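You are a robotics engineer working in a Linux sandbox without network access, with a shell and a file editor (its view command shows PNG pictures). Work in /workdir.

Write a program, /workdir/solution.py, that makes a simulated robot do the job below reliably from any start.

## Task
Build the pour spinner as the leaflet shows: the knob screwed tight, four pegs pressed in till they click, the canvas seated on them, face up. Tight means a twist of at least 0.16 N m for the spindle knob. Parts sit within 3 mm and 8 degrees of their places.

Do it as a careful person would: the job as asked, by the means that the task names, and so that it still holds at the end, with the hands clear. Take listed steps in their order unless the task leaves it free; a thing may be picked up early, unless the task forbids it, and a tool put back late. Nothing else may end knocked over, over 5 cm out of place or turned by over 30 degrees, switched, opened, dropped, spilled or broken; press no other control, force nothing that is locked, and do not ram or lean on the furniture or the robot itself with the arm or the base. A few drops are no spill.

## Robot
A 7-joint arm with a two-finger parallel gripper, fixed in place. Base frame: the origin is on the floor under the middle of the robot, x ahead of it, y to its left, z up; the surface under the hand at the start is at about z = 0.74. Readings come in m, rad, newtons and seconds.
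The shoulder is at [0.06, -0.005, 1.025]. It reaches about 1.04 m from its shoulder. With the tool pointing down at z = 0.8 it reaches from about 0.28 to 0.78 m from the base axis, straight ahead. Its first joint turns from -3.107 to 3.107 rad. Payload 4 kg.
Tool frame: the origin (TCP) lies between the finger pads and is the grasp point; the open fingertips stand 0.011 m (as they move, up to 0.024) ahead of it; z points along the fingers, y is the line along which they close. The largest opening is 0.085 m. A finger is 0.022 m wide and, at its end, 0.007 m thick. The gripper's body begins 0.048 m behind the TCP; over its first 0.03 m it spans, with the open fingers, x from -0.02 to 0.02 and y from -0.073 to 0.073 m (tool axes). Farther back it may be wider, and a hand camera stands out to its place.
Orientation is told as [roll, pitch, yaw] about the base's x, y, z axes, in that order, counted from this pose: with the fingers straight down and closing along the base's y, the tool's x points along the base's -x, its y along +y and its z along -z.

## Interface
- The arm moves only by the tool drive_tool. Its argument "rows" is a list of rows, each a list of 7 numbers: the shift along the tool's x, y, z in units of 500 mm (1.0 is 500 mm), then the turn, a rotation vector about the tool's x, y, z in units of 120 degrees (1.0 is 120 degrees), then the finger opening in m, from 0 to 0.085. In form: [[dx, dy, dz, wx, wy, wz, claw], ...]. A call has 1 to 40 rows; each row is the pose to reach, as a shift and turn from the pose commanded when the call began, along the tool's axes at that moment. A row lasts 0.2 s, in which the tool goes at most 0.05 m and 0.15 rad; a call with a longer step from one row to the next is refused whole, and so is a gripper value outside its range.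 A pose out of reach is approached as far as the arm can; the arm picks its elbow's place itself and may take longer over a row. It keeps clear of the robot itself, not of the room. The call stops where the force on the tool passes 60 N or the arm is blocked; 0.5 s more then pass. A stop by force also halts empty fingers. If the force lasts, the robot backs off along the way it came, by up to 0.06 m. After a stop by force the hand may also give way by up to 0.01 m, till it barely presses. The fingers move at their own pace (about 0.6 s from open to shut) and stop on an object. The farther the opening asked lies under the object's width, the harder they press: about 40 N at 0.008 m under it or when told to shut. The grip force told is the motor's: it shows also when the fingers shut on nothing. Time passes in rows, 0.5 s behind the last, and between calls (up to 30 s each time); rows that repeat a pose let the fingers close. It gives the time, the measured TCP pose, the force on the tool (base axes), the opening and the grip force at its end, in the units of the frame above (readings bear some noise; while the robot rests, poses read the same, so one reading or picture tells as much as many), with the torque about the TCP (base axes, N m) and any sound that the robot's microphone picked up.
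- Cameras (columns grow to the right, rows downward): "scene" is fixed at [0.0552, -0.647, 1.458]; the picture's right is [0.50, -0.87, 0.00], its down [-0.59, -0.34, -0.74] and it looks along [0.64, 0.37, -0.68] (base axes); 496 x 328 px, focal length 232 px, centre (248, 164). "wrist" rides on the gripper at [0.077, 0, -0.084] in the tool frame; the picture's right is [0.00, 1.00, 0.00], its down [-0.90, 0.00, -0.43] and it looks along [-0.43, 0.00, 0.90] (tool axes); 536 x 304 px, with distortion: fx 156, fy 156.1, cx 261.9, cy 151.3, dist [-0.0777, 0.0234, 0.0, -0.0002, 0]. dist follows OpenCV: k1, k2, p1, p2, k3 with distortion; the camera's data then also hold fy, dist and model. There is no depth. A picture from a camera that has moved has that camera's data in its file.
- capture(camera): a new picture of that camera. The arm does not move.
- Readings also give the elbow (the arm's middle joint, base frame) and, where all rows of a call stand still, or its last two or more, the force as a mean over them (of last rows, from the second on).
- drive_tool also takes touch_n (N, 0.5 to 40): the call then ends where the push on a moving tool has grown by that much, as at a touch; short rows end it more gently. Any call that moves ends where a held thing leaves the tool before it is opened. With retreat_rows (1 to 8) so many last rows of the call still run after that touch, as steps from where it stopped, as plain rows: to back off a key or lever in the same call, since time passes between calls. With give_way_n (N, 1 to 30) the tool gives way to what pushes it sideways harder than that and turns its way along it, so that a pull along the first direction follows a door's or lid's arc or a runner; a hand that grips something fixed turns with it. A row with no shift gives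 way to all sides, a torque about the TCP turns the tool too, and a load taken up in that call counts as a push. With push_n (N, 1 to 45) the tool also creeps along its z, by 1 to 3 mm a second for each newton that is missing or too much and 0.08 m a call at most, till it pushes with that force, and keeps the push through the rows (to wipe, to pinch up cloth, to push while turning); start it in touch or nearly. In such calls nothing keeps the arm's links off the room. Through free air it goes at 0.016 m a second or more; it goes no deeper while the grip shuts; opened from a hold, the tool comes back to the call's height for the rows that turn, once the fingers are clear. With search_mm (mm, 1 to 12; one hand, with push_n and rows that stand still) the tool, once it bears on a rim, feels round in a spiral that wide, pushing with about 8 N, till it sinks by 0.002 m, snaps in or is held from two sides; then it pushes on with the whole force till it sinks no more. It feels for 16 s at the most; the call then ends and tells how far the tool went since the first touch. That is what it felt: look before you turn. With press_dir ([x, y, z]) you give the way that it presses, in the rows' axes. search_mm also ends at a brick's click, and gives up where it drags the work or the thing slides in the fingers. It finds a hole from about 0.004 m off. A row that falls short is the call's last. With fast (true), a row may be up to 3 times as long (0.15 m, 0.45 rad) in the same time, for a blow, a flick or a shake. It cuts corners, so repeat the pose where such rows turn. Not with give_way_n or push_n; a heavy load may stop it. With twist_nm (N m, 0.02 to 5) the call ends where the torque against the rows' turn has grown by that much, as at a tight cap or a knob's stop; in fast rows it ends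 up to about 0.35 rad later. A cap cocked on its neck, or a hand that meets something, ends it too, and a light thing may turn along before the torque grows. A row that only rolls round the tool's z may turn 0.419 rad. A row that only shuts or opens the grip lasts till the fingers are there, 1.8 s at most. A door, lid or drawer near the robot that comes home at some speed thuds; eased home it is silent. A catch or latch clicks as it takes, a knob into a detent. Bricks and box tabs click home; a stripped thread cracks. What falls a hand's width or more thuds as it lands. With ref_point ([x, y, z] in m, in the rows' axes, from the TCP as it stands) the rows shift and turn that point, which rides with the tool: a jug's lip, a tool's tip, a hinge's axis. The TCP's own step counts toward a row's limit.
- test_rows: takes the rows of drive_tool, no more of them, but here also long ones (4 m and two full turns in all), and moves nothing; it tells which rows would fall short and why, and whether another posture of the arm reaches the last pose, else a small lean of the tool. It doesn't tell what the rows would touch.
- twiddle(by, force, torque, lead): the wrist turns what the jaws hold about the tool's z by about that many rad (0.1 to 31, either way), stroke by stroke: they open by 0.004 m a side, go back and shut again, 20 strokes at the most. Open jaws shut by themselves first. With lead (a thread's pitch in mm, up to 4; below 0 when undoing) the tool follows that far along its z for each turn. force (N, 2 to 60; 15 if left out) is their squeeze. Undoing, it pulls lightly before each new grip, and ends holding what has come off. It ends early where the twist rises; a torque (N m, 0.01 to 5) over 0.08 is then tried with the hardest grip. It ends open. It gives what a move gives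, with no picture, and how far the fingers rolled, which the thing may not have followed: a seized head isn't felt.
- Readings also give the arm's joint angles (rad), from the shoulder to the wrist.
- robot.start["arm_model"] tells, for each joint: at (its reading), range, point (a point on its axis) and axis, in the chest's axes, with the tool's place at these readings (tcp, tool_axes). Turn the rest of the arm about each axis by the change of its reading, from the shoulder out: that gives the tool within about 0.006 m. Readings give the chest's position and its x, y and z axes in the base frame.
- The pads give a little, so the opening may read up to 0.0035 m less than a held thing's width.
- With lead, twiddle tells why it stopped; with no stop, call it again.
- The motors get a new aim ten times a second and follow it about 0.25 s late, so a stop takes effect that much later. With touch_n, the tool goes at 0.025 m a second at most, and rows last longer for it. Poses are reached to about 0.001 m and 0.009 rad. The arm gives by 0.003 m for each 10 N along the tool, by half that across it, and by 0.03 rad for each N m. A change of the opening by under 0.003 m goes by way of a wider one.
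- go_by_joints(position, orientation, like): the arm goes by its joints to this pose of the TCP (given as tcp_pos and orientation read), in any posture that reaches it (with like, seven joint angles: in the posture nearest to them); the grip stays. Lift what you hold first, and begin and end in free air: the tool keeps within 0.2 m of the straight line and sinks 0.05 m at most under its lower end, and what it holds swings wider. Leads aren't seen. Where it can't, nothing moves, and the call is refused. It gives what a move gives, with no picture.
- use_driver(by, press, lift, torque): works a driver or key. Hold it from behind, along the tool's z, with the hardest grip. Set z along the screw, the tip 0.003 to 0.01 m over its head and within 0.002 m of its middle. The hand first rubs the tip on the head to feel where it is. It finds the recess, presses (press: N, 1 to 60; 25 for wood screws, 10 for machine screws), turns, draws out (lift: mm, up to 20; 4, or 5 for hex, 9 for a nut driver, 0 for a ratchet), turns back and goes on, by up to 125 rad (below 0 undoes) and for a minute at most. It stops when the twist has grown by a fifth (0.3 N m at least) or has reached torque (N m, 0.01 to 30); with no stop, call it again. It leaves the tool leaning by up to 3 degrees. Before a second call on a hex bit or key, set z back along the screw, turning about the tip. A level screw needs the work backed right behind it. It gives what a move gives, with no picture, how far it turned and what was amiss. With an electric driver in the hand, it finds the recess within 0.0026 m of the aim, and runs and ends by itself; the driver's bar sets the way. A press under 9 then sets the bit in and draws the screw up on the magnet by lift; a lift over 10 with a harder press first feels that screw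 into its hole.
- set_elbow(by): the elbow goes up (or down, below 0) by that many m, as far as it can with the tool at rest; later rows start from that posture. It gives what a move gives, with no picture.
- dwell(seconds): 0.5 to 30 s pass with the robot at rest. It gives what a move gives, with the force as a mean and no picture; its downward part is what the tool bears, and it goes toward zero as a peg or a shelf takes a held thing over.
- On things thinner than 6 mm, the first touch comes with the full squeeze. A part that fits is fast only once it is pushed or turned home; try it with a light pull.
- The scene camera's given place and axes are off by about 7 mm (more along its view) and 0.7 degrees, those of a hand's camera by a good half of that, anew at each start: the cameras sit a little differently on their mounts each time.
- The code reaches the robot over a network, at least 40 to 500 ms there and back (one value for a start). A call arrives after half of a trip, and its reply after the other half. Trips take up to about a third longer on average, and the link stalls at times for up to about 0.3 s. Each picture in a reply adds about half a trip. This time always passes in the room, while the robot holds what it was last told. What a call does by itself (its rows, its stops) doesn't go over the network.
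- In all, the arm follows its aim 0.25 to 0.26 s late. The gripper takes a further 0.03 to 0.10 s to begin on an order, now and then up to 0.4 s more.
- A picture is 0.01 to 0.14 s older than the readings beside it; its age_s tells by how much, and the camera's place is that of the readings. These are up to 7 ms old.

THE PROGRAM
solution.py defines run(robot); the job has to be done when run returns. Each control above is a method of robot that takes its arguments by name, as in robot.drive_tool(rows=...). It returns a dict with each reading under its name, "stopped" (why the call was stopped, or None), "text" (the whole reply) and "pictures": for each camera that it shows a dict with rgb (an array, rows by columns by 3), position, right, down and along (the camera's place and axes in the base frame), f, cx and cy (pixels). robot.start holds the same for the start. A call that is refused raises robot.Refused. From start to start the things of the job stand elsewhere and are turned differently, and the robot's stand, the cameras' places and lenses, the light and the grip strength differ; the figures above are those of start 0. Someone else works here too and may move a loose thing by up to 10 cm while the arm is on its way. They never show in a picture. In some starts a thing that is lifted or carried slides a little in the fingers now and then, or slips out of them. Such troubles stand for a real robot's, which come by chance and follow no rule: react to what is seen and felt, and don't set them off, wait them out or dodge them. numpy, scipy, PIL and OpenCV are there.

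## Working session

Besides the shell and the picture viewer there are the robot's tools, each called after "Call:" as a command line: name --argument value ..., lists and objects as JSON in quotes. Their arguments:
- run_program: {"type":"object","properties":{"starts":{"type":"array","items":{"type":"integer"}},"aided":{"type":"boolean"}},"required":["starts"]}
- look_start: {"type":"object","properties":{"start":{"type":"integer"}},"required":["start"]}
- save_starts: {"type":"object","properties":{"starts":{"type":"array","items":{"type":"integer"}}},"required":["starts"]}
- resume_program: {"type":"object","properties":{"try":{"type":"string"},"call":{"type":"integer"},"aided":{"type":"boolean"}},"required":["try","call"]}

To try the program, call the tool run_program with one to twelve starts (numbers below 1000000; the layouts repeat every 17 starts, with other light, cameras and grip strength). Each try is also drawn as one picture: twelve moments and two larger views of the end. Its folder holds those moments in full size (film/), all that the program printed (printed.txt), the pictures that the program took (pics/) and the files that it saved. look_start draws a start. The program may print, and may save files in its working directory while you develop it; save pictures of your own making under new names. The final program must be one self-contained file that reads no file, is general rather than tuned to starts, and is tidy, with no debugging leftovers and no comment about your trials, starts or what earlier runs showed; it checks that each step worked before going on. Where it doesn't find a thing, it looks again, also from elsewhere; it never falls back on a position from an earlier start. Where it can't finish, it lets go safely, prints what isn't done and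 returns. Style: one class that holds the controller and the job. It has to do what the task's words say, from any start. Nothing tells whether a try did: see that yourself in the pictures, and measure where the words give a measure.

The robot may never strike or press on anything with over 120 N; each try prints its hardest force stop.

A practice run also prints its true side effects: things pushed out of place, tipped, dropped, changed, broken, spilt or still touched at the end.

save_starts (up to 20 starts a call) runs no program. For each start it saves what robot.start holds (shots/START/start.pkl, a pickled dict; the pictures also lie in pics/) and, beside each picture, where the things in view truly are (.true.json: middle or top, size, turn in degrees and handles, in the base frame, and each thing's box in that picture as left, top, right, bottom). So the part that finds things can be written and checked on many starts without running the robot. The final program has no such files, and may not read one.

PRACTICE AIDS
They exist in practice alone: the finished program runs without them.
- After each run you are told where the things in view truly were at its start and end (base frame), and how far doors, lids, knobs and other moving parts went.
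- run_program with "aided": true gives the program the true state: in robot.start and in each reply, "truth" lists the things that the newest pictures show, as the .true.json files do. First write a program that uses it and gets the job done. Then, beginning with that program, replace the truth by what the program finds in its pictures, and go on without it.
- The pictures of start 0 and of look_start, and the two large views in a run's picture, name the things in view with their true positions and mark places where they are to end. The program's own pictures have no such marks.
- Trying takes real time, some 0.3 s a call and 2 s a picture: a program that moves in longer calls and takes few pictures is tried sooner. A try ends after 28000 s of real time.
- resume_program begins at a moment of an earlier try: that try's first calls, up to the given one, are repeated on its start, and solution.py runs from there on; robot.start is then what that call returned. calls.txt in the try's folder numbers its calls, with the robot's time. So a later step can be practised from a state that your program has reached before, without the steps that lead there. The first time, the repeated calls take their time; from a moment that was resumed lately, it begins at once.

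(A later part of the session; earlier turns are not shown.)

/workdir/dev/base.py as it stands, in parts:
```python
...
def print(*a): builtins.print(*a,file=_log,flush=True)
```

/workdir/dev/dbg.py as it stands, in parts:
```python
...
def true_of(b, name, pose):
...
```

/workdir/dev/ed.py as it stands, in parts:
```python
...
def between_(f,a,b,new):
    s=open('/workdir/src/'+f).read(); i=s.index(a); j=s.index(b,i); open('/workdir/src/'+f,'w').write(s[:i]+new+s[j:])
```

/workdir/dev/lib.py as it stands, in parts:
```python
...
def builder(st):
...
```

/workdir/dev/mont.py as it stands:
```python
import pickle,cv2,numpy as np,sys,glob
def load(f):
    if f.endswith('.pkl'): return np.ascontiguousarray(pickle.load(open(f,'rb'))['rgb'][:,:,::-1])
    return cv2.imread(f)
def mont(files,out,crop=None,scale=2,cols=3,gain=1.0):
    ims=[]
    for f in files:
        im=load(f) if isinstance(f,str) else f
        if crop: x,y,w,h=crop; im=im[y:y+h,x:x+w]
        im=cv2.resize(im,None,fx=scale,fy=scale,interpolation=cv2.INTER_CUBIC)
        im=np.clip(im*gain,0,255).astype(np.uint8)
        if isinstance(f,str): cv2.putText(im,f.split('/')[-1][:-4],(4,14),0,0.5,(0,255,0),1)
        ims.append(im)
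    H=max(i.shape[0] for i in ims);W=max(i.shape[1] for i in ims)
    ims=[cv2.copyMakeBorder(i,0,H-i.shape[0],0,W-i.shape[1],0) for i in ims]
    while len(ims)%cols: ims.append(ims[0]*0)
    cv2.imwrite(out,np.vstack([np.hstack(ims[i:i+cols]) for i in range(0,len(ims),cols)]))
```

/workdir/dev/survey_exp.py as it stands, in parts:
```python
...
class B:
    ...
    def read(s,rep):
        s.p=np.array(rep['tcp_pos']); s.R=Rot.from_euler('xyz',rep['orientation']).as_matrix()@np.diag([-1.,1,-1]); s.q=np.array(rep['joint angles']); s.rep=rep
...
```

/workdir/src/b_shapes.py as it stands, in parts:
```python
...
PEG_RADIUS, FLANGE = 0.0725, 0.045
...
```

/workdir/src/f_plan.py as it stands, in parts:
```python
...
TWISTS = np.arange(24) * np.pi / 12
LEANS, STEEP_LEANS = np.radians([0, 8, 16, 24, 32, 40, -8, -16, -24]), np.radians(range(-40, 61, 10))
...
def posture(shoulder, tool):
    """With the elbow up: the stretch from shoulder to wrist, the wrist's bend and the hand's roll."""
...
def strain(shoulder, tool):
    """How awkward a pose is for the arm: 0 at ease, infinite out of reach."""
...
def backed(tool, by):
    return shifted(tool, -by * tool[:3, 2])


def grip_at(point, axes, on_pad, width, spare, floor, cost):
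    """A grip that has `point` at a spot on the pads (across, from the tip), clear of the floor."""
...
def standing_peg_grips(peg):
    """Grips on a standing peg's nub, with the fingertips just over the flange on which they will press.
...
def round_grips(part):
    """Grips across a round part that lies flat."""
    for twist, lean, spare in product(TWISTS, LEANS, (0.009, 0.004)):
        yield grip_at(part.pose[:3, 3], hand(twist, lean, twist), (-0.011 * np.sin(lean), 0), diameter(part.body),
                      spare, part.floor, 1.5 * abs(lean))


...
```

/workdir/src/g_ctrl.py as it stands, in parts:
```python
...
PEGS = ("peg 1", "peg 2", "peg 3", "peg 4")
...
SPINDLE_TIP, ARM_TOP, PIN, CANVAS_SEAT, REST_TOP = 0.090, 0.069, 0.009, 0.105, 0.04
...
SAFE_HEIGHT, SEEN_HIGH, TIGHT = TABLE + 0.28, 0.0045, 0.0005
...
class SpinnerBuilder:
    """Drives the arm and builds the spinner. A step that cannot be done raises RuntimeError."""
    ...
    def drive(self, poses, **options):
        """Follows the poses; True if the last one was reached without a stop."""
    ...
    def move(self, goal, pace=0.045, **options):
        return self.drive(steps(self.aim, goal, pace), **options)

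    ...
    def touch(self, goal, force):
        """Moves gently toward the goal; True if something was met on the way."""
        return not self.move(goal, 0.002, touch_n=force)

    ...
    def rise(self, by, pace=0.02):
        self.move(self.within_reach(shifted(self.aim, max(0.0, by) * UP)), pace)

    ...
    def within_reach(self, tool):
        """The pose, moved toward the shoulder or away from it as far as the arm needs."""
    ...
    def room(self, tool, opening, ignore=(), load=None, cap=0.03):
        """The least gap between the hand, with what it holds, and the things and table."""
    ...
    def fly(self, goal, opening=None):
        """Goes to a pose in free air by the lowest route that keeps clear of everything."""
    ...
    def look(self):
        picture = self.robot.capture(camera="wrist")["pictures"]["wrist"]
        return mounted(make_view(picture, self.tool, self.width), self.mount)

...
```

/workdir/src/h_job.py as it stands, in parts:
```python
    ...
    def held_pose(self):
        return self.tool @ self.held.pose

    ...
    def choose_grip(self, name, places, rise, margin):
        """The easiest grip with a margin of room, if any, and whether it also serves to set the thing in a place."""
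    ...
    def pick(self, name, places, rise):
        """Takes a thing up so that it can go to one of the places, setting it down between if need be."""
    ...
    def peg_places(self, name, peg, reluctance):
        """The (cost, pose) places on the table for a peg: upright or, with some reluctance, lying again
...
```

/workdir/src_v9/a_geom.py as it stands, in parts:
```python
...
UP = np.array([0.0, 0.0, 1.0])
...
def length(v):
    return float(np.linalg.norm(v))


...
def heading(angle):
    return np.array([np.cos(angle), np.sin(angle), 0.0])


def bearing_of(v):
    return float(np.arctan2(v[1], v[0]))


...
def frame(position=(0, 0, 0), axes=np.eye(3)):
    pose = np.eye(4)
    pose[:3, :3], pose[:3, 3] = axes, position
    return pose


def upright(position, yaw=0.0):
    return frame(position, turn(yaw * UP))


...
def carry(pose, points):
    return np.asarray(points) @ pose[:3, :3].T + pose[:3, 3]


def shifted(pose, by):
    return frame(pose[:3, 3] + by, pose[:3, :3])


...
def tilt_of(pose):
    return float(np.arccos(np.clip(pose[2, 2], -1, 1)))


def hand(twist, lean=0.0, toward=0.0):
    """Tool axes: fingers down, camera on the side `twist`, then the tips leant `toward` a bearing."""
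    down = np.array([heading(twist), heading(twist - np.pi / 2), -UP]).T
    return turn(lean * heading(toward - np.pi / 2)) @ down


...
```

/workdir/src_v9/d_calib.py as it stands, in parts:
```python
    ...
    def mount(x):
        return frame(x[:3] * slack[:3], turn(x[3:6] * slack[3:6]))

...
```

```bash
cd /workdir; cat > /tmp/t7.py <<'EOF'
exec(open('/workdir/dev/lib.py').read())
st=pickle.load(open('runs/038_start184/v034.pkl','rb')); b=builder(st); name='peg 3'; peg=b.things[name]
print({k:t.pose[:3,3].round(3).tolist() for k,t in b.things.items()})
for lean in (48,52,55,58,62,66,70,75):
  for tw in (-60,-52,-45,-37,-30,-22,-15,-7):
    for height,on_pad,width,floor in ((FLANGE,(0,0.01),0.024,PIN),(FLANGE,(-0.004,0.008),0.024,PIN)):
        g=grip_at(height*UP,hand(np.radians(tw),np.radians(lean),np.radians(tw)),on_pad,width,0.006,floor,0); T=frame(peg.pose[:3,3])@g.tool
        s=strain(b.shoulder,T)
        if s<9:
            gaps={k:min(b.room(P,g.opening,[o for o in b.things if o!=k],cap=0.012) for P in (T,backed(T,.03),backed(T,.06),shifted(T,.035*UP))) for k in b.things if k!=name}
            print(lean,tw,on_pad,round(s,2),np.round(posture(b.shoulder,T),3),{k:round(float(v)*1e3,1) for k,v in gaps.items() if v<0.012})
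EOF
python /tmp/t7.py
```

```text
{'tray': [0.621, -0.32, 0.74], 'leaflet': [0.992, -0.32, 0.799], 'bottle 0': [0.912, 0.038, 0.74], 'bottle 1': [0.922, -0.688, 0.74], 'bottle 2': [0.924, 0.046, 0.74], 'bottle 3': [0.924, 0.115, 0.74], 'canvas': [0.607, -0.697, 0.781], 'rack': [0.611, -0.501, 0.74], 'peg 3': [0.817, -0.571, 0.74], 'peg 4': [0.689, -0.521, 0.748], 'rest': [0.607, -0.697, 0.74], 'bearing': [0.621, -0.32, 0.771], 'hub': [0.621, -0.32, 0.782], 'blue arm': [0.621, -0.32, 0.795], 'orange arm': [0.621, -0.32, 0.795], 'collar': [0.621, -0.32, 0.809], 'knob': [0.62, -0.32, 0.82], 'peg 1': [0.622, -0.248, 0.8], 'peg 2': [0.693, -0.322, 0.801]}
48 -52 (0, 0.01) 0.45 [ 0.717  0.535 -0.71 ] {'leaflet': -17.1}
48 -52 (-0.004, 0.008) 0.47 [ 0.718  0.546 -0.696] {'leaflet': -16.2}
48 -45 (0, 0.01) 0.23 [ 0.709  0.421 -0.455] {'leaflet': -18.1}
48 -45 (-0.004, 0.008) 0.25 [ 0.71   0.433 -0.445] {'leaflet': -17.3}
48 -37 (0, 0.01) 0.13 [ 0.705  0.369 -0.014] {'leaflet': -13.0}
48 -37 (-0.004, 0.008) 0.16 [ 0.706  0.381 -0.013] {'leaflet': -11.6}
48 -30 (0, 0.01) 0.2 [0.708 0.405 0.385] {'leaflet': -8.7}
48 -30 (-0.004, 0.008) 0.22 [0.709 0.417 0.376] {'leaflet': -7.3}
48 -22 (0, 0.01) 0.43 [0.716 0.525 0.697] {'leaflet': -2.9}
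48 -22 (-0.004, 0.008) 0.45 [0.717 0.537 0.684] {'leaflet': -2.5}
48 -15 (0, 0.01) 0.74 [0.728 0.696 0.829] {'leaflet': -1.1}
48 -15 (-0.004, 0.008) 0.76 [0.729 0.71  0.814] {'leaflet': -0.8}
52 -60 (0, 0.01) 0.55 [ 0.719  0.602 -1.068] {'leaflet': -22.7}
52 -60 (-0.004, 0.008) 0.56 [ 0.72   0.609 -1.054] {'leaflet': -20.7}
52 -52 (0, 0.01) 0.15 [ 0.704  0.408 -0.965] {'leaflet': -17.9}
52 -52 (-0.004, 0.008) 0.16 [ 0.704  0.414 -0.947] {'leaflet': -17.2}
52 -45 (0, 0.01) 0.45 [ 0.695  0.276 -0.703] {'leaflet': -18.8}
52 -45 (-0.004, 0.008) 0.41 [ 0.696  0.284 -0.683] {'leaflet': -18.1}
52 -37 (0, 0.01) 0.84 [ 0.692  0.203 -0.024] {'leaflet': -12.9}
52 -37 (-0.004, 0.008) 0.79 [ 0.692  0.212 -0.023] {'leaflet': -11.2}
52 -30 (0, 0.01) 0.57 [0.694 0.254 0.614] {'leaflet': -7.7}
52 -30 (-0.004, 0.008) 0.52 [0.695 0.263 0.595] {'leaflet': -6.0}
52 -22 (0, 0.01) 0.13 [0.703 0.398 0.954] {'leaflet': -3.0}
52 -22 (-0.004, 0.008) 0.14 [0.704 0.405 0.936] {'leaflet': -2.7}
52 -15 (0, 0.01) 0.47 [0.716 0.563 1.06 ] {'leaflet': -1.1}
52 -15 (-0.004, 0.008) 0.48 [0.717 0.569 1.046] {'leaflet': -1.0}
55 -60 (0, 0.01) 0.39 [ 0.712  0.541 -1.257] {'leaflet': -23.6}
55 -60 (-0.004, 0.008) 0.39 [ 0.712  0.545 -1.244] {'leaflet': -21.5}
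55 -52 (0, 0.01) 0.11 [ 0.695  0.347 -1.229] {'leaflet': -18.4}
55 -52 (-0.004, 0.008) 0.09 [ 0.696  0.351 -1.209] {'leaflet': -17.9}
55 -45 (0, 0.01) 0.93 [ 0.686  0.199 -1.067] {'leaflet': -19.2}
55 -45 (-0.004, 0.008) 0.9 [ 0.687  0.203 -1.035] {'leaflet': -18.6}
55 -37 (0, 0.01) 1.49 [ 0.683  0.089 -0.054] {'leaflet': -13.3}
55 -37 (-0.004, 0.008) 1.45 [ 0.683  0.097 -0.05 ] {'leaflet': -11.4}
55 -30 (0, 0.01) 1.08 [0.685 0.171 0.992] {'leaflet': -7.0}
55 -30 (-0.004, 0.008) 1.05 [0.685 0.176 0.956] {'leaflet': -5.2}
55 -22 (0, 0.01) 0.16 [0.695 0.337 1.224] {'leaflet': -3.0}
55 -22 (-0.004, 0.008) 0.14 [0.695 0.341 1.203] {'leaflet': -2.8}
55 -15 (0, 0.01) 0.3 [0.708 0.503 1.259] {'leaflet': -1.2}
55 -15 (-0.004, 0.008) 0.3 [0.708 0.507 1.245] {'leaflet': -1.1}
55 -7 (0, 0.01) 0.82 [0.729 0.745 1.193] {'leaflet': 1.7}
55 -7 (-0.004, 0.008) 0.82 [0.73  0.75  1.183] {'leaflet': 1.8}
58 -60 (0, 0.01) 0.25 [ 0.705  0.508 -1.459] {'leaflet': -24.6}
58 -60 (-0.004, 0.008) 0.25 [ 0.705  0.51  -1.447] {'leaflet': -22.5}
58 -52 (0, 0.01) 0.31 [ 0.688  0.321 -1.544] {'leaflet': -18.8}
58 -52 (-0.004, 0.008) 0.3 [ 0.688  0.322 -1.524] {'leaflet': -18.5}
58 -45 (0, 0.01) 1.18 [ 0.678  0.171 -1.64 ] {'leaflet': -19.6}
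58 -45 (-0.004, 0.008) 1.18 [ 0.678  0.171 -1.602] {'leaflet': -19.1}
58 -37 (0, 0.01) 1.89 [0.674 0.02  0.236] {'leaflet': -13.9}
58 -37 (-0.004, 0.008) 1.93 [0.674 0.014 0.349] {'leaflet': -11.9}
58 -30 (0, 0.01) 1.36 [0.677 0.141 1.673] {'leaflet': -7.6}
58 -30 (-0.004, 0.008) 1.35 [0.677 0.141 1.627] {'leaflet': -5.6}
58 -22 (0, 0.01) 0.37 [0.687 0.311 1.549] {'leaflet': -3.1}
58 -22 (-0.004, 0.008) 0.36 [0.687 0.312 1.529] {'leaflet': -3.0}
58 -15 (0, 0.01) 0.17 [0.701 0.472 1.475] {'leaflet': -1.2}
58 -15 (-0.004, 0.008) 0.16 [0.701 0.474 1.463] {'leaflet': -1.1}
58 -7 (0, 0.01) 0.7 [0.723 0.69  1.36 ] {'leaflet': 1.7}
58 -7 (-0.004, 0.008) 0.69 [0.723 0.693 1.353] {'leaflet': 1.7}
62 -60 (0, 0.01) 0.18 [ 0.698  0.5   -1.728] {'leaflet': -26.2}
62 -60 (-0.004, 0.008) 0.18 [ 0.697  0.5   -1.719] {'leaflet': -23.9}
62 -52 (0, 0.01) 0.3 [ 0.68   0.338 -1.953] {'leaflet': -19.3}
62 -52 (-0.004, 0.008) 0.3 [ 0.679  0.337 -1.94 ] {'leaflet': -19.2}
62 -45 (0, 0.01) 0.77 [0.67  0.222 0.846] {'leaflet': -20.0}
62 -45 (-0.004, 0.008) 0.79 [0.669 0.219 0.864] {'leaflet': -19.9}
62 -37 (0, 0.01) 1.11 [0.666 0.156 0.03 ] {'leaflet': -14.9}
62 -37 (-0.004, 0.008) 1.14 [0.665 0.151 0.031] {'leaflet': -12.6}
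62 -30 (0, 0.01) 0.87 [ 0.668  0.203 -0.739] {'leaflet': -8.6}
62 -30 (-0.004, 0.008) 0.89 [ 0.668  0.2   -0.757] {'leaflet': -6.3}
62 -22 (0, 0.01) 0.35 [0.679 0.329 1.97 ] {'leaflet': -3.1}
62 -22 (-0.004, 0.008) 0.35 [0.678 0.328 1.956] {'leaflet': -3.1}
62 -15 (0, 0.01) 0.19 [0.694 0.468 1.763] {'leaflet': -1.2}
62 -15 (-0.004, 0.008) 0.18 [0.693 0.468 1.754] {'leaflet': -1.2}
62 -7 (0, 0.01) 0.58 [0.717 0.659 1.57 ] {'leaflet': 1.7}
62 -7 (-0.004, 0.008) 0.56 [0.717 0.66  1.565] {'leaflet': 1.7}
66 -60 (0, 0.01) 0.23 [ 0.692  0.525 -1.964] {'leaflet': -28.0, 'peg 2': 7.8}
66 -60 (-0.004, 0.008) 0.23 [ 0.691  0.525 -1.959] {'leaflet': -25.5, 'peg 2': 11.2}
66 -52 (0, 0.01) 0.73 [ 0.673  0.397 -2.257] {'leaflet': -19.6}
66 -52 (-0.004, 0.008) 0.72 [ 0.673  0.396 -2.25 ] {'leaflet': -19.7}
66 -45 (0, 0.01) 0.19 [0.663 0.319 0.536] {'leaflet': -20.3}
66 -45 (-0.004, 0.008) 0.21 [0.662 0.317 0.542] {'leaflet': -20.4}
66 -37 (0, 0.01) 0.38 [0.659 0.283 0.016] {'leaflet': -16.1}
66 -37 (-0.004, 0.008) 0.4 [0.658 0.28  0.016] {'leaflet': -13.6}
66 -30 (0, 0.01) 0.25 [ 0.662  0.308 -0.449] {'leaflet': -9.8}
66 -30 (-0.004, 0.008) 0.27 [ 0.661  0.305 -0.455] {'leaflet': -7.2}
66 -22 (0, 0.01) 0.77 [0.673 0.391 2.276] {'leaflet': -3.1}
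66 -22 (-0.004, 0.008) 0.76 [0.672 0.389 2.269] {'leaflet': -3.2}
66 -15 (0, 0.01) 0.26 [0.688 0.499 2.012] {'leaflet': -1.2}
66 -15 (-0.004, 0.008) 0.25 [0.687 0.499 2.007] {'leaflet': -1.3}
66 -7 (0, 0.01) 0.5 [0.713 0.661 1.759] {'leaflet': 1.7}
66 -7 (-0.004, 0.008) 0.48 [0.712 0.661 1.758] {'leaflet': 1.7}
70 -60 (0, 0.01) 0.53 [ 0.689  0.574 -2.152] {'leaflet': -30.0, 'knob': 11.5, 'peg 1': 6.5, 'peg 2': -0.8}
70 -60 (-0.004, 0.008) 0.53 [ 0.688  0.574 -2.15 ] {'leaflet': -27.4, 'peg 1': 10.3, 'peg 2': -1.2}
70 -52 (0, 0.01) 0.03 [0.669 0.477 0.688] {'tray': 9.2, 'leaflet': -19.8, 'knob': 2.3, 'peg 2': 11.3}
70 -52 (-0.004, 0.008) 0.03 [0.668 0.476 0.69 ] {'leaflet': -20.1, 'knob': 6.8}
70 -45 (0, 0.01) 0.01 [0.659 0.425 0.387] {'leaflet': -20.4, 'knob': 10.9}
70 -45 (-0.004, 0.008) 0.01 [0.657 0.424 0.389] {'leaflet': -20.7}
70 -37 (0, 0.01) 0.0 [0.654 0.403 0.011] {'leaflet': -17.4}
70 -37 (-0.004, 0.008) 0.0 [0.653 0.402 0.011] {'leaflet': -14.7}
70 -30 (0, 0.01) 0.01 [ 0.657  0.418 -0.32 ] {'leaflet': -11.1}
70 -30 (-0.004, 0.008) 0.01 [ 0.656  0.417 -0.322] {'leaflet': -8.3}
70 -22 (0, 0.01) 0.03 [ 0.669  0.473 -0.669] {'leaflet': -4.0}
70 -22 (-0.004, 0.008) 0.03 [ 0.667  0.472 -0.672] {'leaflet': -3.2}
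70 -15 (0, 0.01) 0.63 [0.685 0.553 2.204] {'leaflet': -1.2}
70 -15 (-0.004, 0.008) 0.63 [0.684 0.553 2.202] {'leaflet': -1.3}
70 -7 (0, 0.01) 0.47 [0.71  0.685 1.921] {'leaflet': 1.7}
70 -7 (-0.004, 0.008) 0.44 [0.709 0.685 1.922] {'leaflet': 1.7}
75 -60 (0, 0.01) 0.86 [ 0.688  0.651 -2.321] {'tray': 10.1, 'leaflet': -32.7, 'blue arm': 10.6, 'orange arm': -2.1, 'collar': 5.5, 'knob': 2.9, 'peg 1': 2.9, 'peg 2': -0.8}
75 -60 (-0.004, 0.008) 0.86 [ 0.686  0.652 -2.323] {'leaflet': -29.9, 'orange arm': 2.2, 'collar': 7.7, 'knob': 2.6, 'peg 1': 3.6, 'peg 2': -0.9}
75 -52 (0, 0.01) 0.02 [0.668 0.585 0.537] {'tray': 3.9, 'leaflet': -22.2, 'blue arm': 4.7, 'orange arm': 1.9, 'collar': -1.9, 'knob': 2.8, 'peg 1': 3.0, 'peg 2': 4.9}
75 -52 (-0.004, 0.008) 0.02 [0.666 0.586 0.536] {'tray': 4.9, 'leaflet': -20.4, 'blue arm': 7.3, 'orange arm': 6.3, 'collar': -2.8, 'knob': 1.1, 'peg 1': 5.8, 'peg 2': 4.9}
75 -45 (0, 0.01) 0.01 [0.656 0.554 0.289] {'tray': 7.4, 'leaflet': -20.4, 'blue arm': -1.6, 'orange arm': 9.4, 'collar': 0.7, 'knob': 2.0}
75 -45 (-0.004, 0.008) 0.01 [0.655 0.555 0.289] {'tray': 8.1, 'leaflet': -21.0, 'blue arm': 2.8, 'orange arm': 10.8, 'collar': 5.0, 'knob': 0.5}
75 -37 (0, 0.01) 0.0 [0.652 0.542 0.008] {'leaflet': -19.3, 'blue arm': 4.6}
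75 -37 (-0.004, 0.008) 0.0 [0.65  0.543 0.008] {'leaflet': -16.3, 'blue arm': 5.3}
75 -30 (0, 0.01) 0.0 [ 0.655  0.55  -0.238] {'leaflet': -12.9}
75 -30 (-0.004, 0.008) 0.0 [ 0.653  0.551 -0.238] {'leaflet': -9.9}
75 -22 (0, 0.01) 0.02 [ 0.667  0.583 -0.52 ] {'leaflet': -5.9}
75 -22 (-0.004, 0.008) 0.02 [ 0.665  0.584 -0.52 ] {'leaflet': -3.2}
75 -15 (0, 0.01) 0.04 [ 0.683  0.636 -0.769] {'leaflet': -1.1}
75 -15 (-0.004, 0.008) 0.04 [ 0.682  0.638 -0.767] {'leaflet': -1.3}
75 -7 (0, 0.01) 0.62 [0.709 0.734 2.078] {'leaflet': 1.7}
75 -7 (-0.004, 0.008) 0.59 [0.708 0.735 2.083] {'leaflet': 1.7}
```

```bash
cd /workdir; cat > /tmp/e4.py <<'EOF'
exec(open('/workdir/dev/ed.py').read())
between_('f_plan.py','def standing_peg_grips(peg):','def round_grips(','''def standing_peg_grips(peg):
    """Grips on a standing peg's nub, with the fingertips just over the flange on which they will press.
    A hand that has to lean far only brings the peg nearer, and takes it by the flange if there is room."""
    for twist, lean, spare in product(TWISTS, np.r_[LEANS, 0.84, 0.96], (0.008, 0.004)):
        steep = abs(lean) > 0.45
        grip = grip_at(FLANGE * UP, hand(twist, lean, twist), (np.clip(-0.028 * lean, -0.009, 0.009), 0.002 * steep),
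                       0.009, spare, FLANGE - 0.0007, 1.5 * abs(lean) + 4 * steep)
        grip.entry = grip.tool = peg.pose @ grip.tool
        grip.askew = steep
        yield grip
    for twist, lean, spare in product(np.arange(48) * np.pi / 24, np.radians(range(32, 66, 8)), (0.008, 0.004)):
        grip = grip_at(carry(peg.pose, FLANGE * UP), hand(twist, lean, twist), (0, 0.01), 0.024, spare, peg.floor,
                       1.5 * lean)
        grip.askew = True
        yield grip


''')
EOF
python /tmp/e4.py
cat > dev/h_far2.py <<'EOF'

def assemble(s):
    names = sorted((n for n in PEGS if n in s.things and tilt_of(s.things[n].pose) < 0.1), key=lambda n: -length(s.things[n].pose[:2, 3]))
    name = names[0]; thing = s.things[name]
    grip, _ = s.choose_grip(name, s.peg_places(name, thing, 3), 0.02, TIGHT)
    builtins.print('first grip', grip.width, grip.opening, np.degrees(tilt_of(-grip.tool)))
    if KNOCK:
        rng = np.random.default_rng(int(abs(s.mount[0, 3]) * 1e9) % 99991)
        out = bearing_of(thing.pose[:3, 3] - s.shoulder); way = heading(out + rng.choice([-1, 1]) * rng.uniform(0.8, 1.8))
        top = s.within_reach(backed(frame(carry(thing.pose, 0.044 * UP), grip.tool[:3, :3]), 0.022))
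        s.fly(shifted(top, -0.035 * way + 0.03 * UP), 0.0); s.move(shifted(top, -0.035 * way)); s.touch(shifted(top, -0.008 * way), 3); s.rise(0.05); s.drive([s.aim] * 10)
    n0 = s.robot.n
    s.pick(name, lambda: [(0, upright(s.things['tray'].pose[:3, 3] + (-0.07, 0, 0.06), yaw)) for yaw in TWISTS], 0.02)
    s.look(); builtins.print('HELD after', s.robot.n - n0, true_of(s, name, s.held_pose()))
SpinnerBuilder.assemble = assemble
EOF
(echo "KNOCK=True"; cat dev/h_far2.py) > /tmp/tail.py; dev/mk /tmp/tail.py
```

```text
2123 solution.py
```

Call:
run_program --starts '[1,2,3,8,9,11,15,14]' --aided true

```text
start 1: the program ran to its end; ended at 146 s after 78 calls; force stops 0; side effects: none; picture: runs/040_start1/film.png
truly, at the start (base frame, m): ball bearing middle [0.474, -0.147, 0.745], turned -57.0 degrees; hub disc middle [0.348, -0.086, 0.747], turned 93.0 degrees; brass collar middle [0.657, -0.133, 0.745], turned -20.0 degrees; blue spinner arm middle [0.611, -0.191, 0.747], turned -1.0 degrees; orange spinner arm middle [0.641, -0.011, 0.747], turned 80.0 degrees; square canvas middle [0.672, -0.743, 0.788], turned -97.0 degrees; canvas peg middle [0.393, -0.524, 0.767], turned 2.0 degrees; canvas peg middle [0.696, -0.623, 0.767], turned -118.0 degrees; canvas peg middle [0.338, -0.574, 0.767], turned -3.0 degrees; canvas peg middle [0.362, -0.431, 0.767], turned -117.0 degrees; spindle knob middle [0.717, -0.037, 0.749], turned 9.0 degrees; spinner base middle [0.621, -0.37, 0.785], turned -90.0 degrees
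truly, at the end (base frame, m): ball bearing middle [0.474, -0.147, 0.745], turned -57.0 degrees; hub disc middle [0.348, -0.086, 0.747], turned 93.0 degrees; brass collar middle [0.657, -0.133, 0.745], turned -20.0 degrees; blue spinner arm middle [0.611, -0.191, 0.747], turned -1.0 degrees; orange spinner arm middle [0.641, -0.011, 0.747], turned 80.0 degrees; square canvas middle [0.672, -0.743, 0.788], turned -97.0 degrees; canvas peg middle [0.393, -0.524, 0.767], turned 2.0 degrees; canvas peg middle [0.381, -0.26, 0.767], turned 163.0 degrees; canvas peg middle [0.338, -0.574, 0.767], turned -3.0 degrees; canvas peg middle [0.362, -0.431, 0.767], turned -117.0 degrees; spindle knob middle [0.717, -0.037, 0.749], turned 9.0 degrees; spinner base middle [0.621, -0.37, 0.785], turned -90.0 degrees; peg rack middle [0.606, -0.56, 0.748], turned -90.0 degrees
first grip 0.024 0.04 40.00000000000001
HELD after 45 peg 3 true [0.501, 0.011, 0.807] err [-0.4 -0.1  0.4] tilt 0.0/1
Not fitted: bearing, hub, blue arm, orange arm, collar, knob, peg 1, peg 2, peg 3, peg 4, canvas

start 2: the program ran to its end; ended at 284 s after 144 calls; force stops 0; side effects: none; picture: runs/040_start2/film.png
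truly, at the start (base frame, m): ball bearing middle [0.65, -0.036, 0.745], turned -69.0 degrees; hub disc middle [0.49, -0.119, 0.747], turned 169.0 degrees; brass collar middle [0.774, -0.036, 0.745], turned -5.0 degrees; blue spinner arm middle [0.626, -0.121, 0.747], turned 24.0 degrees; orange spinner arm middle [0.709, 0.178, 0.747], turned -119.0 degrees; square canvas middle [0.596, -0.685, 0.788], turned -103.0 degrees; canvas peg middle [0.715, -0.558, 0.767], turned -69.0 degrees; canvas peg middle [0.438, -0.473, 0.767], turned 22.0 degrees; canvas peg middle [0.431, -0.289, 0.767], turned -28.0 degrees; canvas peg middle [0.479, -0.553, 0.767], turned -116.0 degrees; spindle knob middle [0.5, -0.032, 0.749], turned 26.0 degrees; spout ring middle [0.622, 0.513, 0.753], turned -65.0 degrees
truly, at the end (base frame, m): ball bearing middle [0.65, -0.036, 0.745], turned -69.0 degrees; hub disc middle [0.49, -0.119, 0.747], turned 169.0 degrees; brass collar middle [0.774, -0.036, 0.745], turned -5.0 degrees; blue spinner arm middle [0.626, -0.121, 0.747], turned 24.0 degrees; orange spinner arm middle [0.709, 0.178, 0.747], turned -119.0 degrees; square canvas middle [0.596, -0.685, 0.788], turned -103.0 degrees; canvas peg middle [0.522, 0.121, 0.767], turned -39.0 degrees; canvas peg middle [0.438, -0.473, 0.767], turned 22.0 degrees; canvas peg middle [0.431, -0.289, 0.767], turned -28.0 degrees; canvas peg middle [0.479, -0.553, 0.767], turned -116.0 degrees; spindle knob middle [0.5, -0.032, 0.749], turned 26.0 degrees; spout ring middle [0.622, 0.513, 0.753], turned -65.0 degrees
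first grip 0.024 0.04 32.0
HELD after 111 peg 4 true [0.521, 0.119, 0.807] err [-0.1 -1.2 -0.2] tilt 0.0/2
Not fitted: bearing, hub, blue arm, orange arm, collar, knob, peg 1, peg 2, peg 3, peg 4, canvas

start 3: the program ran to its end; ended at 151 s after 84 calls; force stops 0; side effects: none; picture: runs/040_start3/film.png
truly, at the start (base frame, m): ball bearing middle [0.738, 0.09, 0.745], turned -31.0 degrees; hub disc middle [0.659, 0.054, 0.747], turned -111.0 degrees; brass collar middle [0.497, -0.188, 0.745], turned 148.0 degrees; blue spinner arm middle [0.511, -0.061, 0.747], turned -47.0 degrees; orange spinner arm middle [0.68, -0.151, 0.747], turned -150.0 degrees; square canvas middle [0.694, -0.736, 0.788], turned -88.0 degrees; canvas peg middle [0.443, -0.493, 0.767], turned -70.0 degrees; canvas peg middle [0.433, -0.444, 0.767], turned 71.0 degrees; canvas peg middle [0.42, -0.569, 0.767], turned 69.0 degrees; canvas peg middle [0.721, -0.62, 0.767], turned 159.0 degrees; spindle knob middle [0.662, -0.054, 0.749], turned -112.0 degrees; spinner base middle [0.621, -0.37, 0.785], turned -90.0 degrees; peg rack middle [0.606, -0.56, 0.748], turned -90.0 degrees
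truly, at the end (base frame, m): ball bearing middle [0.738, 0.09, 0.745], turned -31.0 degrees; hub disc middle [0.659, 0.054, 0.747], turned -111.0 degrees; brass collar middle [0.497, -0.188, 0.745], turned 148.0 degrees; blue spinner arm middle [0.511, -0.061, 0.747], turned -47.0 degrees; orange spinner arm middle [0.68, -0.151, 0.747], turned -150.0 degrees; square canvas middle [0.694, -0.736, 0.788], turned -88.0 degrees; canvas peg middle [0.443, -0.493, 0.767], turned -70.0 degrees; canvas peg middle [0.433, -0.444, 0.767], turned 71.0 degrees; canvas peg middle [0.42, -0.569, 0.767], turned 69.0 degrees; canvas peg middle [0.353, -0.321, 0.767], turned 104.0 degrees; spindle knob middle [0.662, -0.054, 0.749], turned -112.0 degrees; spinner base middle [0.621, -0.37, 0.785], turned -90.0 degrees; peg rack middle [0.606, -0.56, 0.748], turned -90.0 degrees
first grip 0.024 0.04 40.00000000000001
HELD after 51 peg 1 true [0.351, -0.471, 0.807] err [-0.2  0.7  0.2] tilt 0.2/0
Not fitted: bearing, hub, blue arm, orange arm, collar, knob, peg 1, peg 2, peg 3, peg 4, canvas

start 8: the program ran to its end; ended at 254 s after 128 calls; force stops 0; side effects: none; picture: runs/040_start8/film.png
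truly, at the start (base frame, m): ball bearing middle [0.427, -0.212, 0.745], turned 37.0 degrees; hub disc middle [0.712, 0.097, 0.747], turned 175.0 degrees; brass collar middle [0.629, 0.062, 0.745], turned -35.0 degrees; blue spinner arm middle [0.498, 0.085, 0.747], turned -23.0 degrees; orange spinner arm middle [0.463, -0.056, 0.747], turned -38.0 degrees; square canvas middle [0.636, -0.703, 0.788], turned -86.0 degrees; canvas peg middle [0.449, -0.486, 0.767], turned -115.0 degrees; canvas peg middle [0.545, -0.582, 0.767], turned 103.0 degrees; canvas peg middle [0.369, -0.288, 0.767], turned -104.0 degrees; canvas peg middle [0.746, -0.499, 0.767], turned -133.0 degrees; spindle knob middle [0.712, -0.003, 0.749], turned -10.0 degrees; blue squeeze bottle middle [0.906, 0.04, 0.819], turned -90.0 degrees
truly, at the end (base frame, m): ball bearing middle [0.427, -0.212, 0.745], turned 37.0 degrees; hub disc middle [0.712, 0.097, 0.747], turned 175.0 degrees; brass collar middle [0.629, 0.062, 0.745], turned -35.0 degrees; blue spinner arm middle [0.498, 0.085, 0.747], turned -23.0 degrees; orange spinner arm middle [0.463, -0.056, 0.747], turned -38.0 degrees; square canvas middle [0.636, -0.703, 0.788], turned -86.0 degrees; canvas peg middle [0.449, -0.486, 0.767], turned -115.0 degrees; canvas peg middle [0.545, -0.582, 0.767], turned 103.0 degrees; canvas peg middle [0.369, -0.288, 0.767], turned -104.0 degrees; canvas peg middle [0.352, -0.42, 0.767], turned -47.0 degrees; spindle knob middle [0.712, -0.003, 0.749], turned -10.0 degrees; peg rack middle [0.606, -0.51, 0.748], turned -90.0 degrees; spinner base middle [0.621, -0.32, 0.785], turned -90.0 degrees; canvas rest middle [0.636, -0.703, 0.76], turned -86.0 degrees
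first grip 0.024 0.04 32.0
HELD after 95 peg 3 true [0.352, -0.419, 0.807] err [-0.1 -0.4  0.5] tilt 0.0/1
Not fitted: bearing, hub, blue arm, orange arm, collar, knob, peg 1, peg 2, peg 3, peg 4, canvas

start 9: the program ran to its end; ended at 151 s after 82 calls; force stops 0; side effects: none; picture: runs/040_start9/film.png
truly, at the start (base frame, m): ball bearing middle [0.394, -0.194, 0.745], turned -40.0 degrees; hub disc middle [0.571, 0.075, 0.747], turned -136.0 degrees; brass collar middle [0.704, -0.04, 0.745], turned 85.0 degrees; blue spinner arm middle [0.587, -0.095, 0.747], turned -3.0 degrees; orange spinner arm middle [0.385, 0.007, 0.747], turned 81.0 degrees; square canvas middle [0.598, -0.578, 0.788], turned -79.0 degrees; canvas peg middle [0.408, -0.544, 0.767], turned -18.0 degrees; canvas peg middle [0.448, -0.193, 0.767], turned 86.0 degrees; canvas peg middle [0.353, -0.39, 0.767], turned 64.0 degrees; canvas peg middle [0.729, -0.528, 0.767], turned -147.0 degrees; spindle knob middle [0.593, -0.003, 0.749], turned 165.0 degrees
truly, at the end (base frame, m): ball bearing middle [0.394, -0.194, 0.745], turned -40.0 degrees; hub disc middle [0.571, 0.075, 0.747], turned -136.0 degrees; brass collar middle [0.704, -0.04, 0.745], turned 85.0 degrees; blue spinner arm middle [0.587, -0.095, 0.747], turned -3.0 degrees; orange spinner arm middle [0.385, 0.007, 0.747], turned 81.0 degrees; square canvas middle [0.598, -0.578, 0.788], turned -79.0 degrees; canvas peg middle [0.408, -0.544, 0.767], turned -18.0 degrees; canvas peg middle [0.448, -0.193, 0.767], turned 86.0 degrees; canvas peg middle [0.353, -0.39, 0.767], turned 64.0 degrees; canvas peg middle [0.47, 0.171, 0.767], turned -45.0 degrees; spindle knob middle [0.593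, -0.003, 0.749], turned 165.0 degrees; spout ring middle [0.572, 0.563, 0.753], turned -65.0 degrees
first grip 0.024 0.04 32.0
HELD after 49 peg 4 true [0.622, 0.17, 0.808] err [-0.   0.9  0.7] tilt 0.0/1
Not fitted: bearing, hub, blue arm, orange arm, collar, knob, peg 1, peg 2, peg 3, peg 4, canvas

start 11: the program ran to its end; ended at 172 s after 81 calls; force stops 4, the hardest at 79 N; side effects: none; picture: runs/040_start11/film.png
truly, at the start (base frame, m): ball bearing middle [0.492, -0.127, 0.745], turned -37.0 degrees; hub disc middle [0.616, -0.041, 0.747], turned -166.0 degrees; brass collar middle [0.487, -0.012, 0.745], turned 155.0 degrees; blue spinner arm middle [0.653, -0.176, 0.747], turned 25.0 degrees; orange spinner arm middle [0.533, 0.074, 0.747], turned 149.0 degrees; square canvas middle [0.601, -0.71, 0.788], turned -119.0 degrees; canvas peg middle [0.339, -0.487, 0.767], turned -76.0 degrees; canvas peg middle [0.405, -0.452, 0.767], turned -2.0 degrees; canvas peg middle [0.418, -0.306, 0.767], turned -122.0 degrees; canvas peg middle [0.738, -0.603, 0.767], turned -153.0 degrees; spindle knob middle [0.381, -0.249, 0.749], turned 63.0 degrees
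truly, at the end (base frame, m): ball bearing middle [0.492, -0.127, 0.745], turned -37.0 degrees; hub disc middle [0.616, -0.041, 0.747], turned -166.0 degrees; brass collar middle [0.487, -0.012, 0.745], turned 155.0 degrees; blue spinner arm middle [0.653, -0.176, 0.747], turned 25.0 degrees; orange spinner arm middle [0.533, 0.074, 0.747], turned 149.0 degrees; square canvas middle [0.601, -0.71, 0.788], turned -119.0 degrees; canvas peg middle [0.339, -0.487, 0.767], turned -76.0 degrees; canvas peg middle [0.405, -0.452, 0.767], turned -2.0 degrees; canvas peg middle [0.418, -0.306, 0.767], turned -122.0 degrees; canvas peg middle [0.553, -0.447, 0.76], turned 25.0 degrees; spindle knob middle [0.381, -0.249, 0.749], turned 63.0 degrees; spinner base middle [0.626, -0.371, 0.785], turned -90.0 degrees; peg rack middle [0.606, -0.56, 0.748], turned -90.0 degrees; pour spinner leaflet middle [0.89, -0.37, 0.873], turned -90.0 degrees; canvas rest middle [0.601, -0.71, 0.76], turned -119.0 degrees
first grip 0.024 0.04 40.00000000000001
Stopped: the arm could not get to its next place
Not fitted: bearing, hub, blue arm, orange arm, collar, knob, peg 1, peg 2, peg 3, peg 4, canvas

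start 15: the program ran to its end; ended at 152 s after 79 calls; force stops 0; side effects: none; picture: runs/040_start15/film.png
truly, at the start (base frame, m): ball bearing middle [0.622, -0.1, 0.745], turned -10.0 degrees; hub disc middle [0.435, -0.188, 0.747], turned 127.0 degrees; brass collar middle [0.622, 0.007, 0.745], turned 12.0 degrees; blue spinner arm middle [0.735, 0.153, 0.747], turned -35.0 degrees; orange spinner arm middle [0.495, 0.138, 0.747], turned 3.0 degrees; square canvas middle [0.589, -0.654, 0.788], turned -72.0 degrees; canvas peg middle [0.374, -0.378, 0.767], turned -96.0 degrees; canvas peg middle [0.74, -0.537, 0.767], turned -92.0 degrees; canvas peg middle [0.456, -0.361, 0.767], turned 177.0 degrees; canvas peg middle [0.676, -0.527, 0.767], turned 85.0 degrees; spindle knob middle [0.393, -0.053, 0.749], turned -83.0 degrees
truly, at the end (base frame, m): ball bearing middle [0.622, -0.1, 0.745], turned -10.0 degrees; hub disc middle [0.435, -0.188, 0.747], turned 127.0 degrees; brass collar middle [0.622, 0.007, 0.745], turned 12.0 degrees; blue spinner arm middle [0.735, 0.153, 0.747], turned -35.0 degrees; orange spinner arm middle [0.495, 0.138, 0.747], turned 3.0 degrees; square canvas middle [0.589, -0.654, 0.788], turned -72.0 degrees; canvas peg middle [0.374, -0.378, 0.767], turned -96.0 degrees; canvas peg middle [0.5, 0.021, 0.767], turned 75.0 degrees; canvas peg middle [0.456, -0.361, 0.767], turned 177.0 degrees; spindle knob middle [0.393, -0.053, 0.749], turned -83.0 degrees; spinner base middle [0.621, -0.27, 0.785], turned -90.0 degrees; blue squeeze bottle middle [0.906, 0.09, 0.819], turned -90.0 degrees
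first grip 0.024 0.04 32.0
HELD after 46 peg 4 true [0.499, 0.019, 0.808] err [-0.5 -0.7 -0.3] tilt 0.0/1
Not fitted: bearing, hub, blue arm, orange arm, collar, knob, peg 1, peg 2, peg 3, peg 4, canvas

start 14: the program ran to its end; ended at 878 s after 378 calls; force stops 0; side effects: none; picture: runs/040_start14/film.png
truly, at the start (base frame, m): ball bearing middle [0.717, -0.108, 0.745], turned -166.0 degrees; hub disc middle [0.616, 0.045, 0.747], turned 96.0 degrees; brass collar middle [0.723, -0.021, 0.745], turned -58.0 degrees; blue spinner arm middle [0.449, 0.089, 0.747], turned 40.0 degrees; orange spinner arm middle [0.565, -0.05, 0.747], turned -25.0 degrees; square canvas middle [0.608, -0.698, 0.788], turned -116.0 degrees; canvas peg middle [0.454, -0.384, 0.767], turned 139.0 degrees; canvas peg middle [0.696, -0.547, 0.75], turned 170.0 degrees; canvas peg middle [0.485, -0.561, 0.767], turned -150.0 degrees; canvas peg middle [0.818, -0.571, 0.767], turned -133.0 degrees; spindle knob middle [0.635, -0.149, 0.749], turned -69.0 degrees; spinner base middle [0.621, -0.32, 0.785], turned -90.0 degrees; blue squeeze bottle middle [0.906, 0.04, 0.819], turned -90.0 degrees
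truly, at the end (base frame, m): ball bearing middle [0.717, -0.108, 0.745], turned -166.0 degrees; hub disc middle [0.616, 0.045, 0.747], turned 96.0 degrees; blue spinner arm middle [0.449, 0.089, 0.747], turned 40.0 degrees; orange spinner arm middle [0.565, -0.05, 0.747], turned -25.0 degrees; square canvas middle [0.608, -0.698, 0.788], turned -116.0 degrees; canvas peg middle [0.454, -0.384, 0.767], turned 139.0 degrees; canvas peg middle [0.696, -0.547, 0.75], turned 170.0 degrees; canvas peg middle [0.485, -0.561, 0.767], turned -150.0 degrees; spindle knob middle [0.635, -0.149, 0.749], turned -69.0 degrees; canvas rest middle [0.608, -0.698, 0.76], turned -116.0 degrees; peg rack middle [0.611, -0.501, 0.748], turned -88.0 degrees
first grip 0.024 0.032 64.0
Stopped: the peg 2 could not be taken up
Not fitted: bearing, hub, blue arm, orange arm, collar, knob, peg 1, peg 2, peg 3, peg 4, canvas
```

```bash
cd /workdir; sed -n '/SURVEY/,$p' runs/040_start11/log.txt | tail -n +22 | cut -c1-230; for s in 2 8; do echo; grep "grip\|grasp\|== " runs/040_start$s/log.txt | cut -c1-120; done
```

```text
    #24 drive 1  [0.7399, -0.5612, 0.8027] F [0.8, -0.9, 2.8]  w 0.0001 t 51.0  
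    #25 drive 14 {'touch_n': 3} [0.7297, -0.5854, 0.8] F [-0.2, -0.1, -0.4] [0.02, 0.03, -0.02] w 0.0001 t 54.5  
  touch False 
    #26 drive 3  [0.7293, -0.5854, 0.8503] F [0.6, -0.3, -0.2]  w 0.0001 t 55.8  
    #27 drive 10  [0.7293, -0.5855, 0.8501] F [0.0, -0.3, -0.1]  w 0.0001 t 58.5  
  grip peg 4 direct False cost 1.07 lean 40 open 0.040 posture [ 0.7   0.53 -0.14] 
    #28 drive 2  [0.7039, -0.5696, 0.841] F [-0.3, 0.4, -0.4]  w 0.0403 t 61.0  
  look v12 #29 
  confirm False sup 0.22/132 peg 4 true [0.732, -0.622, 0.75] err [ 5.4 18.7 17.5] tilt 0.0/83 
== search peg 4 #29
    #30 drive 4  [0.6533, -0.529, 0.9056] F [-0.1, -0.3, -0.2]  w 0.0853 t 63.6  
  look v13 #31 
    #32 drive 10  [0.6462, -0.556, 0.9158] F [0.7, -0.1, -0.4]  w 0.0853 t 67.3  
  look v14 #33 
  spot peg 4 [(array([ 0.74 , -0.598,  0.748]), np.float64(0.52), 1.5)] 
    #34 drive 18  [0.6814, -0.5175, 0.9156] F [-0.8, -0.8, -0.4]  w 0.0853 t 72.5  
  look v15 #35 
  spot peg 4 [(array([ 0.74 , -0.597,  0.748]), np.float64(0.54), 1.5)] 
  grip peg 4 direct True cost 12.80 lean 50 open 0.060 posture [ 0.72  0.77 -1.28] 
    #36 drive 10  [0.7218, -0.5579, 0.8079] F [1.2, 0.1, 2.2]  w 0.0591 t 76.6  
  look v16 #37 
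  confirm True sup 0.52/147 peg 4 true [0.732, -0.622, 0.75] err [-1.4 -0.4  0. ] tilt 83.7/83 
    #38 drive 1  [0.7268, -0.5828, 0.7852] F [0.1, 0.9, 1.9]  w 0.0591 t 77.7  
    #39 drive 1  [0.7246, -0.5837, 0.7803] F [0.2, 0.3, 0.9]  w 0.0591 t 78.6  
    #40 drive 1  [0.7252, -0.5832, 0.781] F [-1.1, -0.8, 0.4]  w 0.0591 t 79.5  
    #41 drive 1  [0.7261, -0.5823, 0.7815] F [-0.5, -0.6, 0.0]  w 0.0591 t 80.4  
    #42 drive 13 {'touch_n': 4} [0.7299, -0.6025, 0.7652] F [-1.2, 0.7, -0.2] [0.0, -0.01, -0.01] w 0.0591 t 83.7  
  touch False 
    #43 drive 1  [0.731, -0.6013, 0.7663] F [0.1, 0.1, -0.4]  w 0.0591 t 84.6  
    #44 drive 1  [0.7309, -0.6015, 0.7664] F [-0.6, -0.9, 0.3]  w 0.0165 t 85.9  
    #45 drive 3  [0.7307, -0.602, 0.8058] F [0.0, -0.1, -1.2]  w 0.0165 t 87.2  
  grasp True w 0.0165 
== put_down  #45
    #46 drive 15  [0.3494, -0.391, 0.7921] F [0.4, 0.0, -0.5]  w 0.0165 t 91.6  
  look v17 #47 
  prior         [-19.4   0.    7.1] peg 4 true [0.35, -0.415, 0.776] err [ 0.5  4.1 -0.5] tilt 83.4/82
  in hand sup 0.12/130 [-19.4   0.    7.1] peg 4 true [0.35, -0.415, 0.776] err [ 0.5  4.1 -0.5] tilt 83.4/82 
    #48 drive 18 {'touch_n': 2} [0.3501, -0.3904, 0.766] F [0.0, 0.5, 0.4] [-0.02, -0.01, -0.01] w 0.0165 t 95.6 stopped in row 15: the force on the tool changed by as much as was ask 
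  touch True z 0.0062 
    #49 drive 1  [0.35, -0.3904, 0.766] F [1.1, 0.3, -0.3]  w 0.0369 t 96.6  
    #50 drive 3  [0.3474, -0.3513, 0.7995] F [0.4, -0.3, 0.0]  w 0.0369 t 97.9  
  let go tilt 84 
  grip peg 4 direct True cost 0.02 lean 30 open 0.032 posture [ 0.63  1.45 -0.39] [6s]
    #51 drive 12  [0.3516, -0.4394, 0.8205] F [-0.3, -0.4, 0.2]  w 0.0317 t 107.3  
  look v18 #52 
  confirm False sup 0.09/174 peg 4 true [0.342, -0.415, 0.75] err [9.3 4.6 0. ] tilt 83.7/83 
== search peg 4 #52
    #53 drive 10  [0.3336, -0.3581, 0.9397] F [-0.3, 0.3, 0.3]  w 0.0852 t 110.3  
  look v19 #54 
    #55 drive 10  [0.3214, -0.3881, 0.9397] F [-0.2, -0.4, -0.2]  w 0.0852 t 113.5  
  look v20 #56 
  spot peg 4 [(array([ 0.343, -0.388,  0.748]), np.float64(0.66), 1.5)] 
  grip peg 4 direct True cost 0.02 lean 30 open 0.032 posture [ 0.63  1.41 -0.43] [6s]
    #57 drive 18  [0.3385, -0.4417, 0.8216] F [-0.3, -1.1, 0.9]  w 0.0316 t 125.0  
  look v21 #58 
  confirm True sup 0.61/174 peg 4 true [0.342, -0.415, 0.75] err [-0.5  0.9  0. ] tilt 83.7/83 
    #59 drive 1  [0.3402, -0.4247, 0.7913] F [-0.7, 0.5, -0.6]  w 0.0316 t 126.2  
    #60 drive 13 {'touch_n': 4} [0.342, -0.413, 0.7684] F [0.7, 0.2, -1.3] [-0.03, 0.02, 0.01] w 0.0316 t 129.5  
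  touch False 
    #61 drive 1  [0.3419, -0.4134, 0.7685] F [0.3, 0.2, 0.3]  w 0.0316 t 130.4  
    #62 drive 1  [0.341, -0.4124, 0.7686] F [-0.4, -0.6, -0.1]  w 0.0316 t 131.3  
    #63 drive 1  [0.341, -0.4125, 0.7687] F [0.0, -0.6, 0.2]  w 0.0157 t 132.4  
    #64 drive 3  [0.3421, -0.4128, 0.8078] F [0.3, -0.2, -0.2]  w 0.0157 t 133.7  
  grasp True w 0.0157 
== put_down  #64
    #65 drive 4  [0.3983, -0.4039, 0.8375] F [-0.3, 0.0, -0.8]  w 0.0157 t 135.8  
    #66 drive 4  [0.472, -0.3926, 0.8379] F [-0.1, -0.2, -0.9]  w 0.0157 t 137.3  
    #67 drive 4  [0.5473, -0.3808, 0.8388] F [0.3, -0.3, 0.0]  w 0.0157 t 139.3  
    #68 drive 4  [0.5997, -0.3767, 0.8376] F [-3.4, 0.5, 1.9]  w 0.0157 t 141.5 stopped in row 4: the force on the tool passed its limit at 65 N (the  
    #69 drive 16  [0.3438, -0.4144, 0.8077] F [-0.6, 0.4, -0.4]  w 0.0157 t 145.9  
== by_joints  #69
    #70 drive 6  [0.3398, -0.4135, 1.0193] F [0.2, -0.6, -0.5]  w 0.0157 t 148.6  
    #71 go_by 0 {'position': [0.6048988546698526, -0.3715284352160453, 1.0205000000000002], 'orientation': [0.0, 0.9338452213025619, 2.622050052163172], 'like': [-0.6455328964314312, 0.6, 0.0, 1.3, 0.0, 0.12028342326809703, -0.922
    #72 drive 6  [0.6026, -0.3725, 0.8489] F [-4.9, 2.5, 1.2]  w 0.0157 t 158.9 stopped in row 6: the force on the tool passed its limit at 79 N (the  
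PRINT Stopped: the arm could not get to its next place
== put_down  #72
    #73 drive 3  [0.6002, -0.3724, 0.8453] F [-6.3, 2.9, 2.4]  w 0.0157 t 161.0 stopped in row 3: the force on the tool passed its limit at 67 N (the  
    #74 drive 1  [0.6039, -0.3725, 0.8512] F [-1.3, 0.7, 0.0]  w 0.0157 t 161.8  
== by_joints  #74
    #75 drive 5  [0.6028, -0.3725, 1.0232] F [0.2, -0.8, -0.6]  w 0.0157 t 163.7  
    #76 go_by 0 {'position': [0.6048988546698526, -0.3715284352160453, 1.0205000000000002], 'orientation': [0.0, 0.9338452213025619, 2.622050052163172], 'like': [-0.6455328964314312, 0.6, 0.0, 1.3, 0.0, 0.12028342326809703, -0.922
    #77 drive 6  [0.6051, -0.3708, 0.8508] F [-0.5, 0.5, 2.4]  w 0.0157 t 166.8 stopped in row 6: the force on the tool passed its limit at 60 N (the  
    #78 drive 20 {'touch_n': 3} [0.6039, -0.3711, 0.8495] F [-0.9, 0.3, 0.0] [0.06, 0.08, 0.01] w 0.0157 t 168.2 stopped in row 3: the force on the tool changed by as much as was aske 
  touch True z 0.0810 
    #79 drive 1  [0.6049, -0.3711, 0.8492] F [-0.1, -0.9, 0.0]  w 0.0357 t 169.3  
    #80 drive 3  [0.5701, -0.3506, 0.8807] F [0.9, 0.0, -0.6]  w 0.0357 t 170.6  
  let go tilt 0 
    #81 drive 4  [0.5693, -0.3514, 0.9592] F [-0.3, 0.4, 0.0]  w 0.0357 t 172.1  
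PRINT Not fitted: bearing, hub, blue arm, orange arm, collar, knob, peg 1, peg 2, peg 3, peg 4, canvas
END [] cpu 36.728980518

  grip peg 4 direct False cost 0.84 lean 32 open 0.040 posture [0.69 0.66 0.1 ] [3s]
  grip peg 4 direct False cost 0.84 lean 32 open 0.040 posture [0.69 0.66 0.1 ] 
== search peg 4 #29
  grip peg 4 direct True cost 2.58 lean 40 open 0.026 posture [ 0.73  1.   -2.02] 
  grasp True w 0.0157 
== put_down  #45
  grip peg 4 direct True cost 0.14 lean 40 open 0.032 posture [ 0.64  1.54 -0.43] [6s]
  grasp True w 0.0158 
== put_down  #61
  grip peg 4 direct True cost 0.00 lean 0 open 0.025 posture [0.49 0.74 0.01] 
== search peg 4 #68
  grip peg 4 direct True cost 0.50 lean 0 open 0.032 posture [0.41 0.48 0.37] [7s]
  grasp True w 0.0156 
== put_down  #85
  grip peg 4 direct True cost 0.13 lean 40 open 0.032 posture [0.36 0.65 0.27] [7s]
  grasp True w 0.0158 
== put_down  #100
  grip peg 4 direct True cost 0.00 lean 0 open 0.025 posture [0.49 0.74 0.01] 
== search peg 4 #107
  grip peg 4 direct True cost 1.42 lean 40 open 0.032 posture [0.57 1.25 2.54] [6s]
  grasp True w 0.0157 
== put_down  #121
  grip peg 4 direct True cost 0.00 lean 0 open 0.025 posture [0.49 0.74 0.01] 
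  grasp True w 0.0101 
== put_down  #138

  grip peg 3 direct False cost 0.84 lean 32 open 0.040 posture [ 0.68  0.6  -0.05] 
  grip peg 3 direct False cost 0.84 lean 32 open 0.040 posture [ 0.68  0.6  -0.05] 
== search peg 3 #29
  grip peg 3 direct True cost 10.05 lean 40 open 0.071 posture [0.66 0.38 0.79] 
  grasp True w 0.0555 
== put_down  #67
  grip peg 3 direct True cost 1.38 lean 40 open 0.032 posture [0.62 1.42 2.52] [7s]
  grasp True w 0.0156 
== put_down  #81
  grip peg 3 direct True cost 0.00 lean 0 open 0.025 posture [ 0.52  0.81 -0.08] 
== search peg 3 #89
  grip peg 3 direct True cost 0.02 lean 30 open 0.032 posture [ 0.65  1.52 -0.35] [5s]
  grasp True w 0.0154 
== put_down  #103
  grip peg 3 direct True cost 0.00 lean 0 open 0.025 posture [ 0.52  0.81 -0.09] 
  grasp True w 0.0096 
== put_down  #122
```

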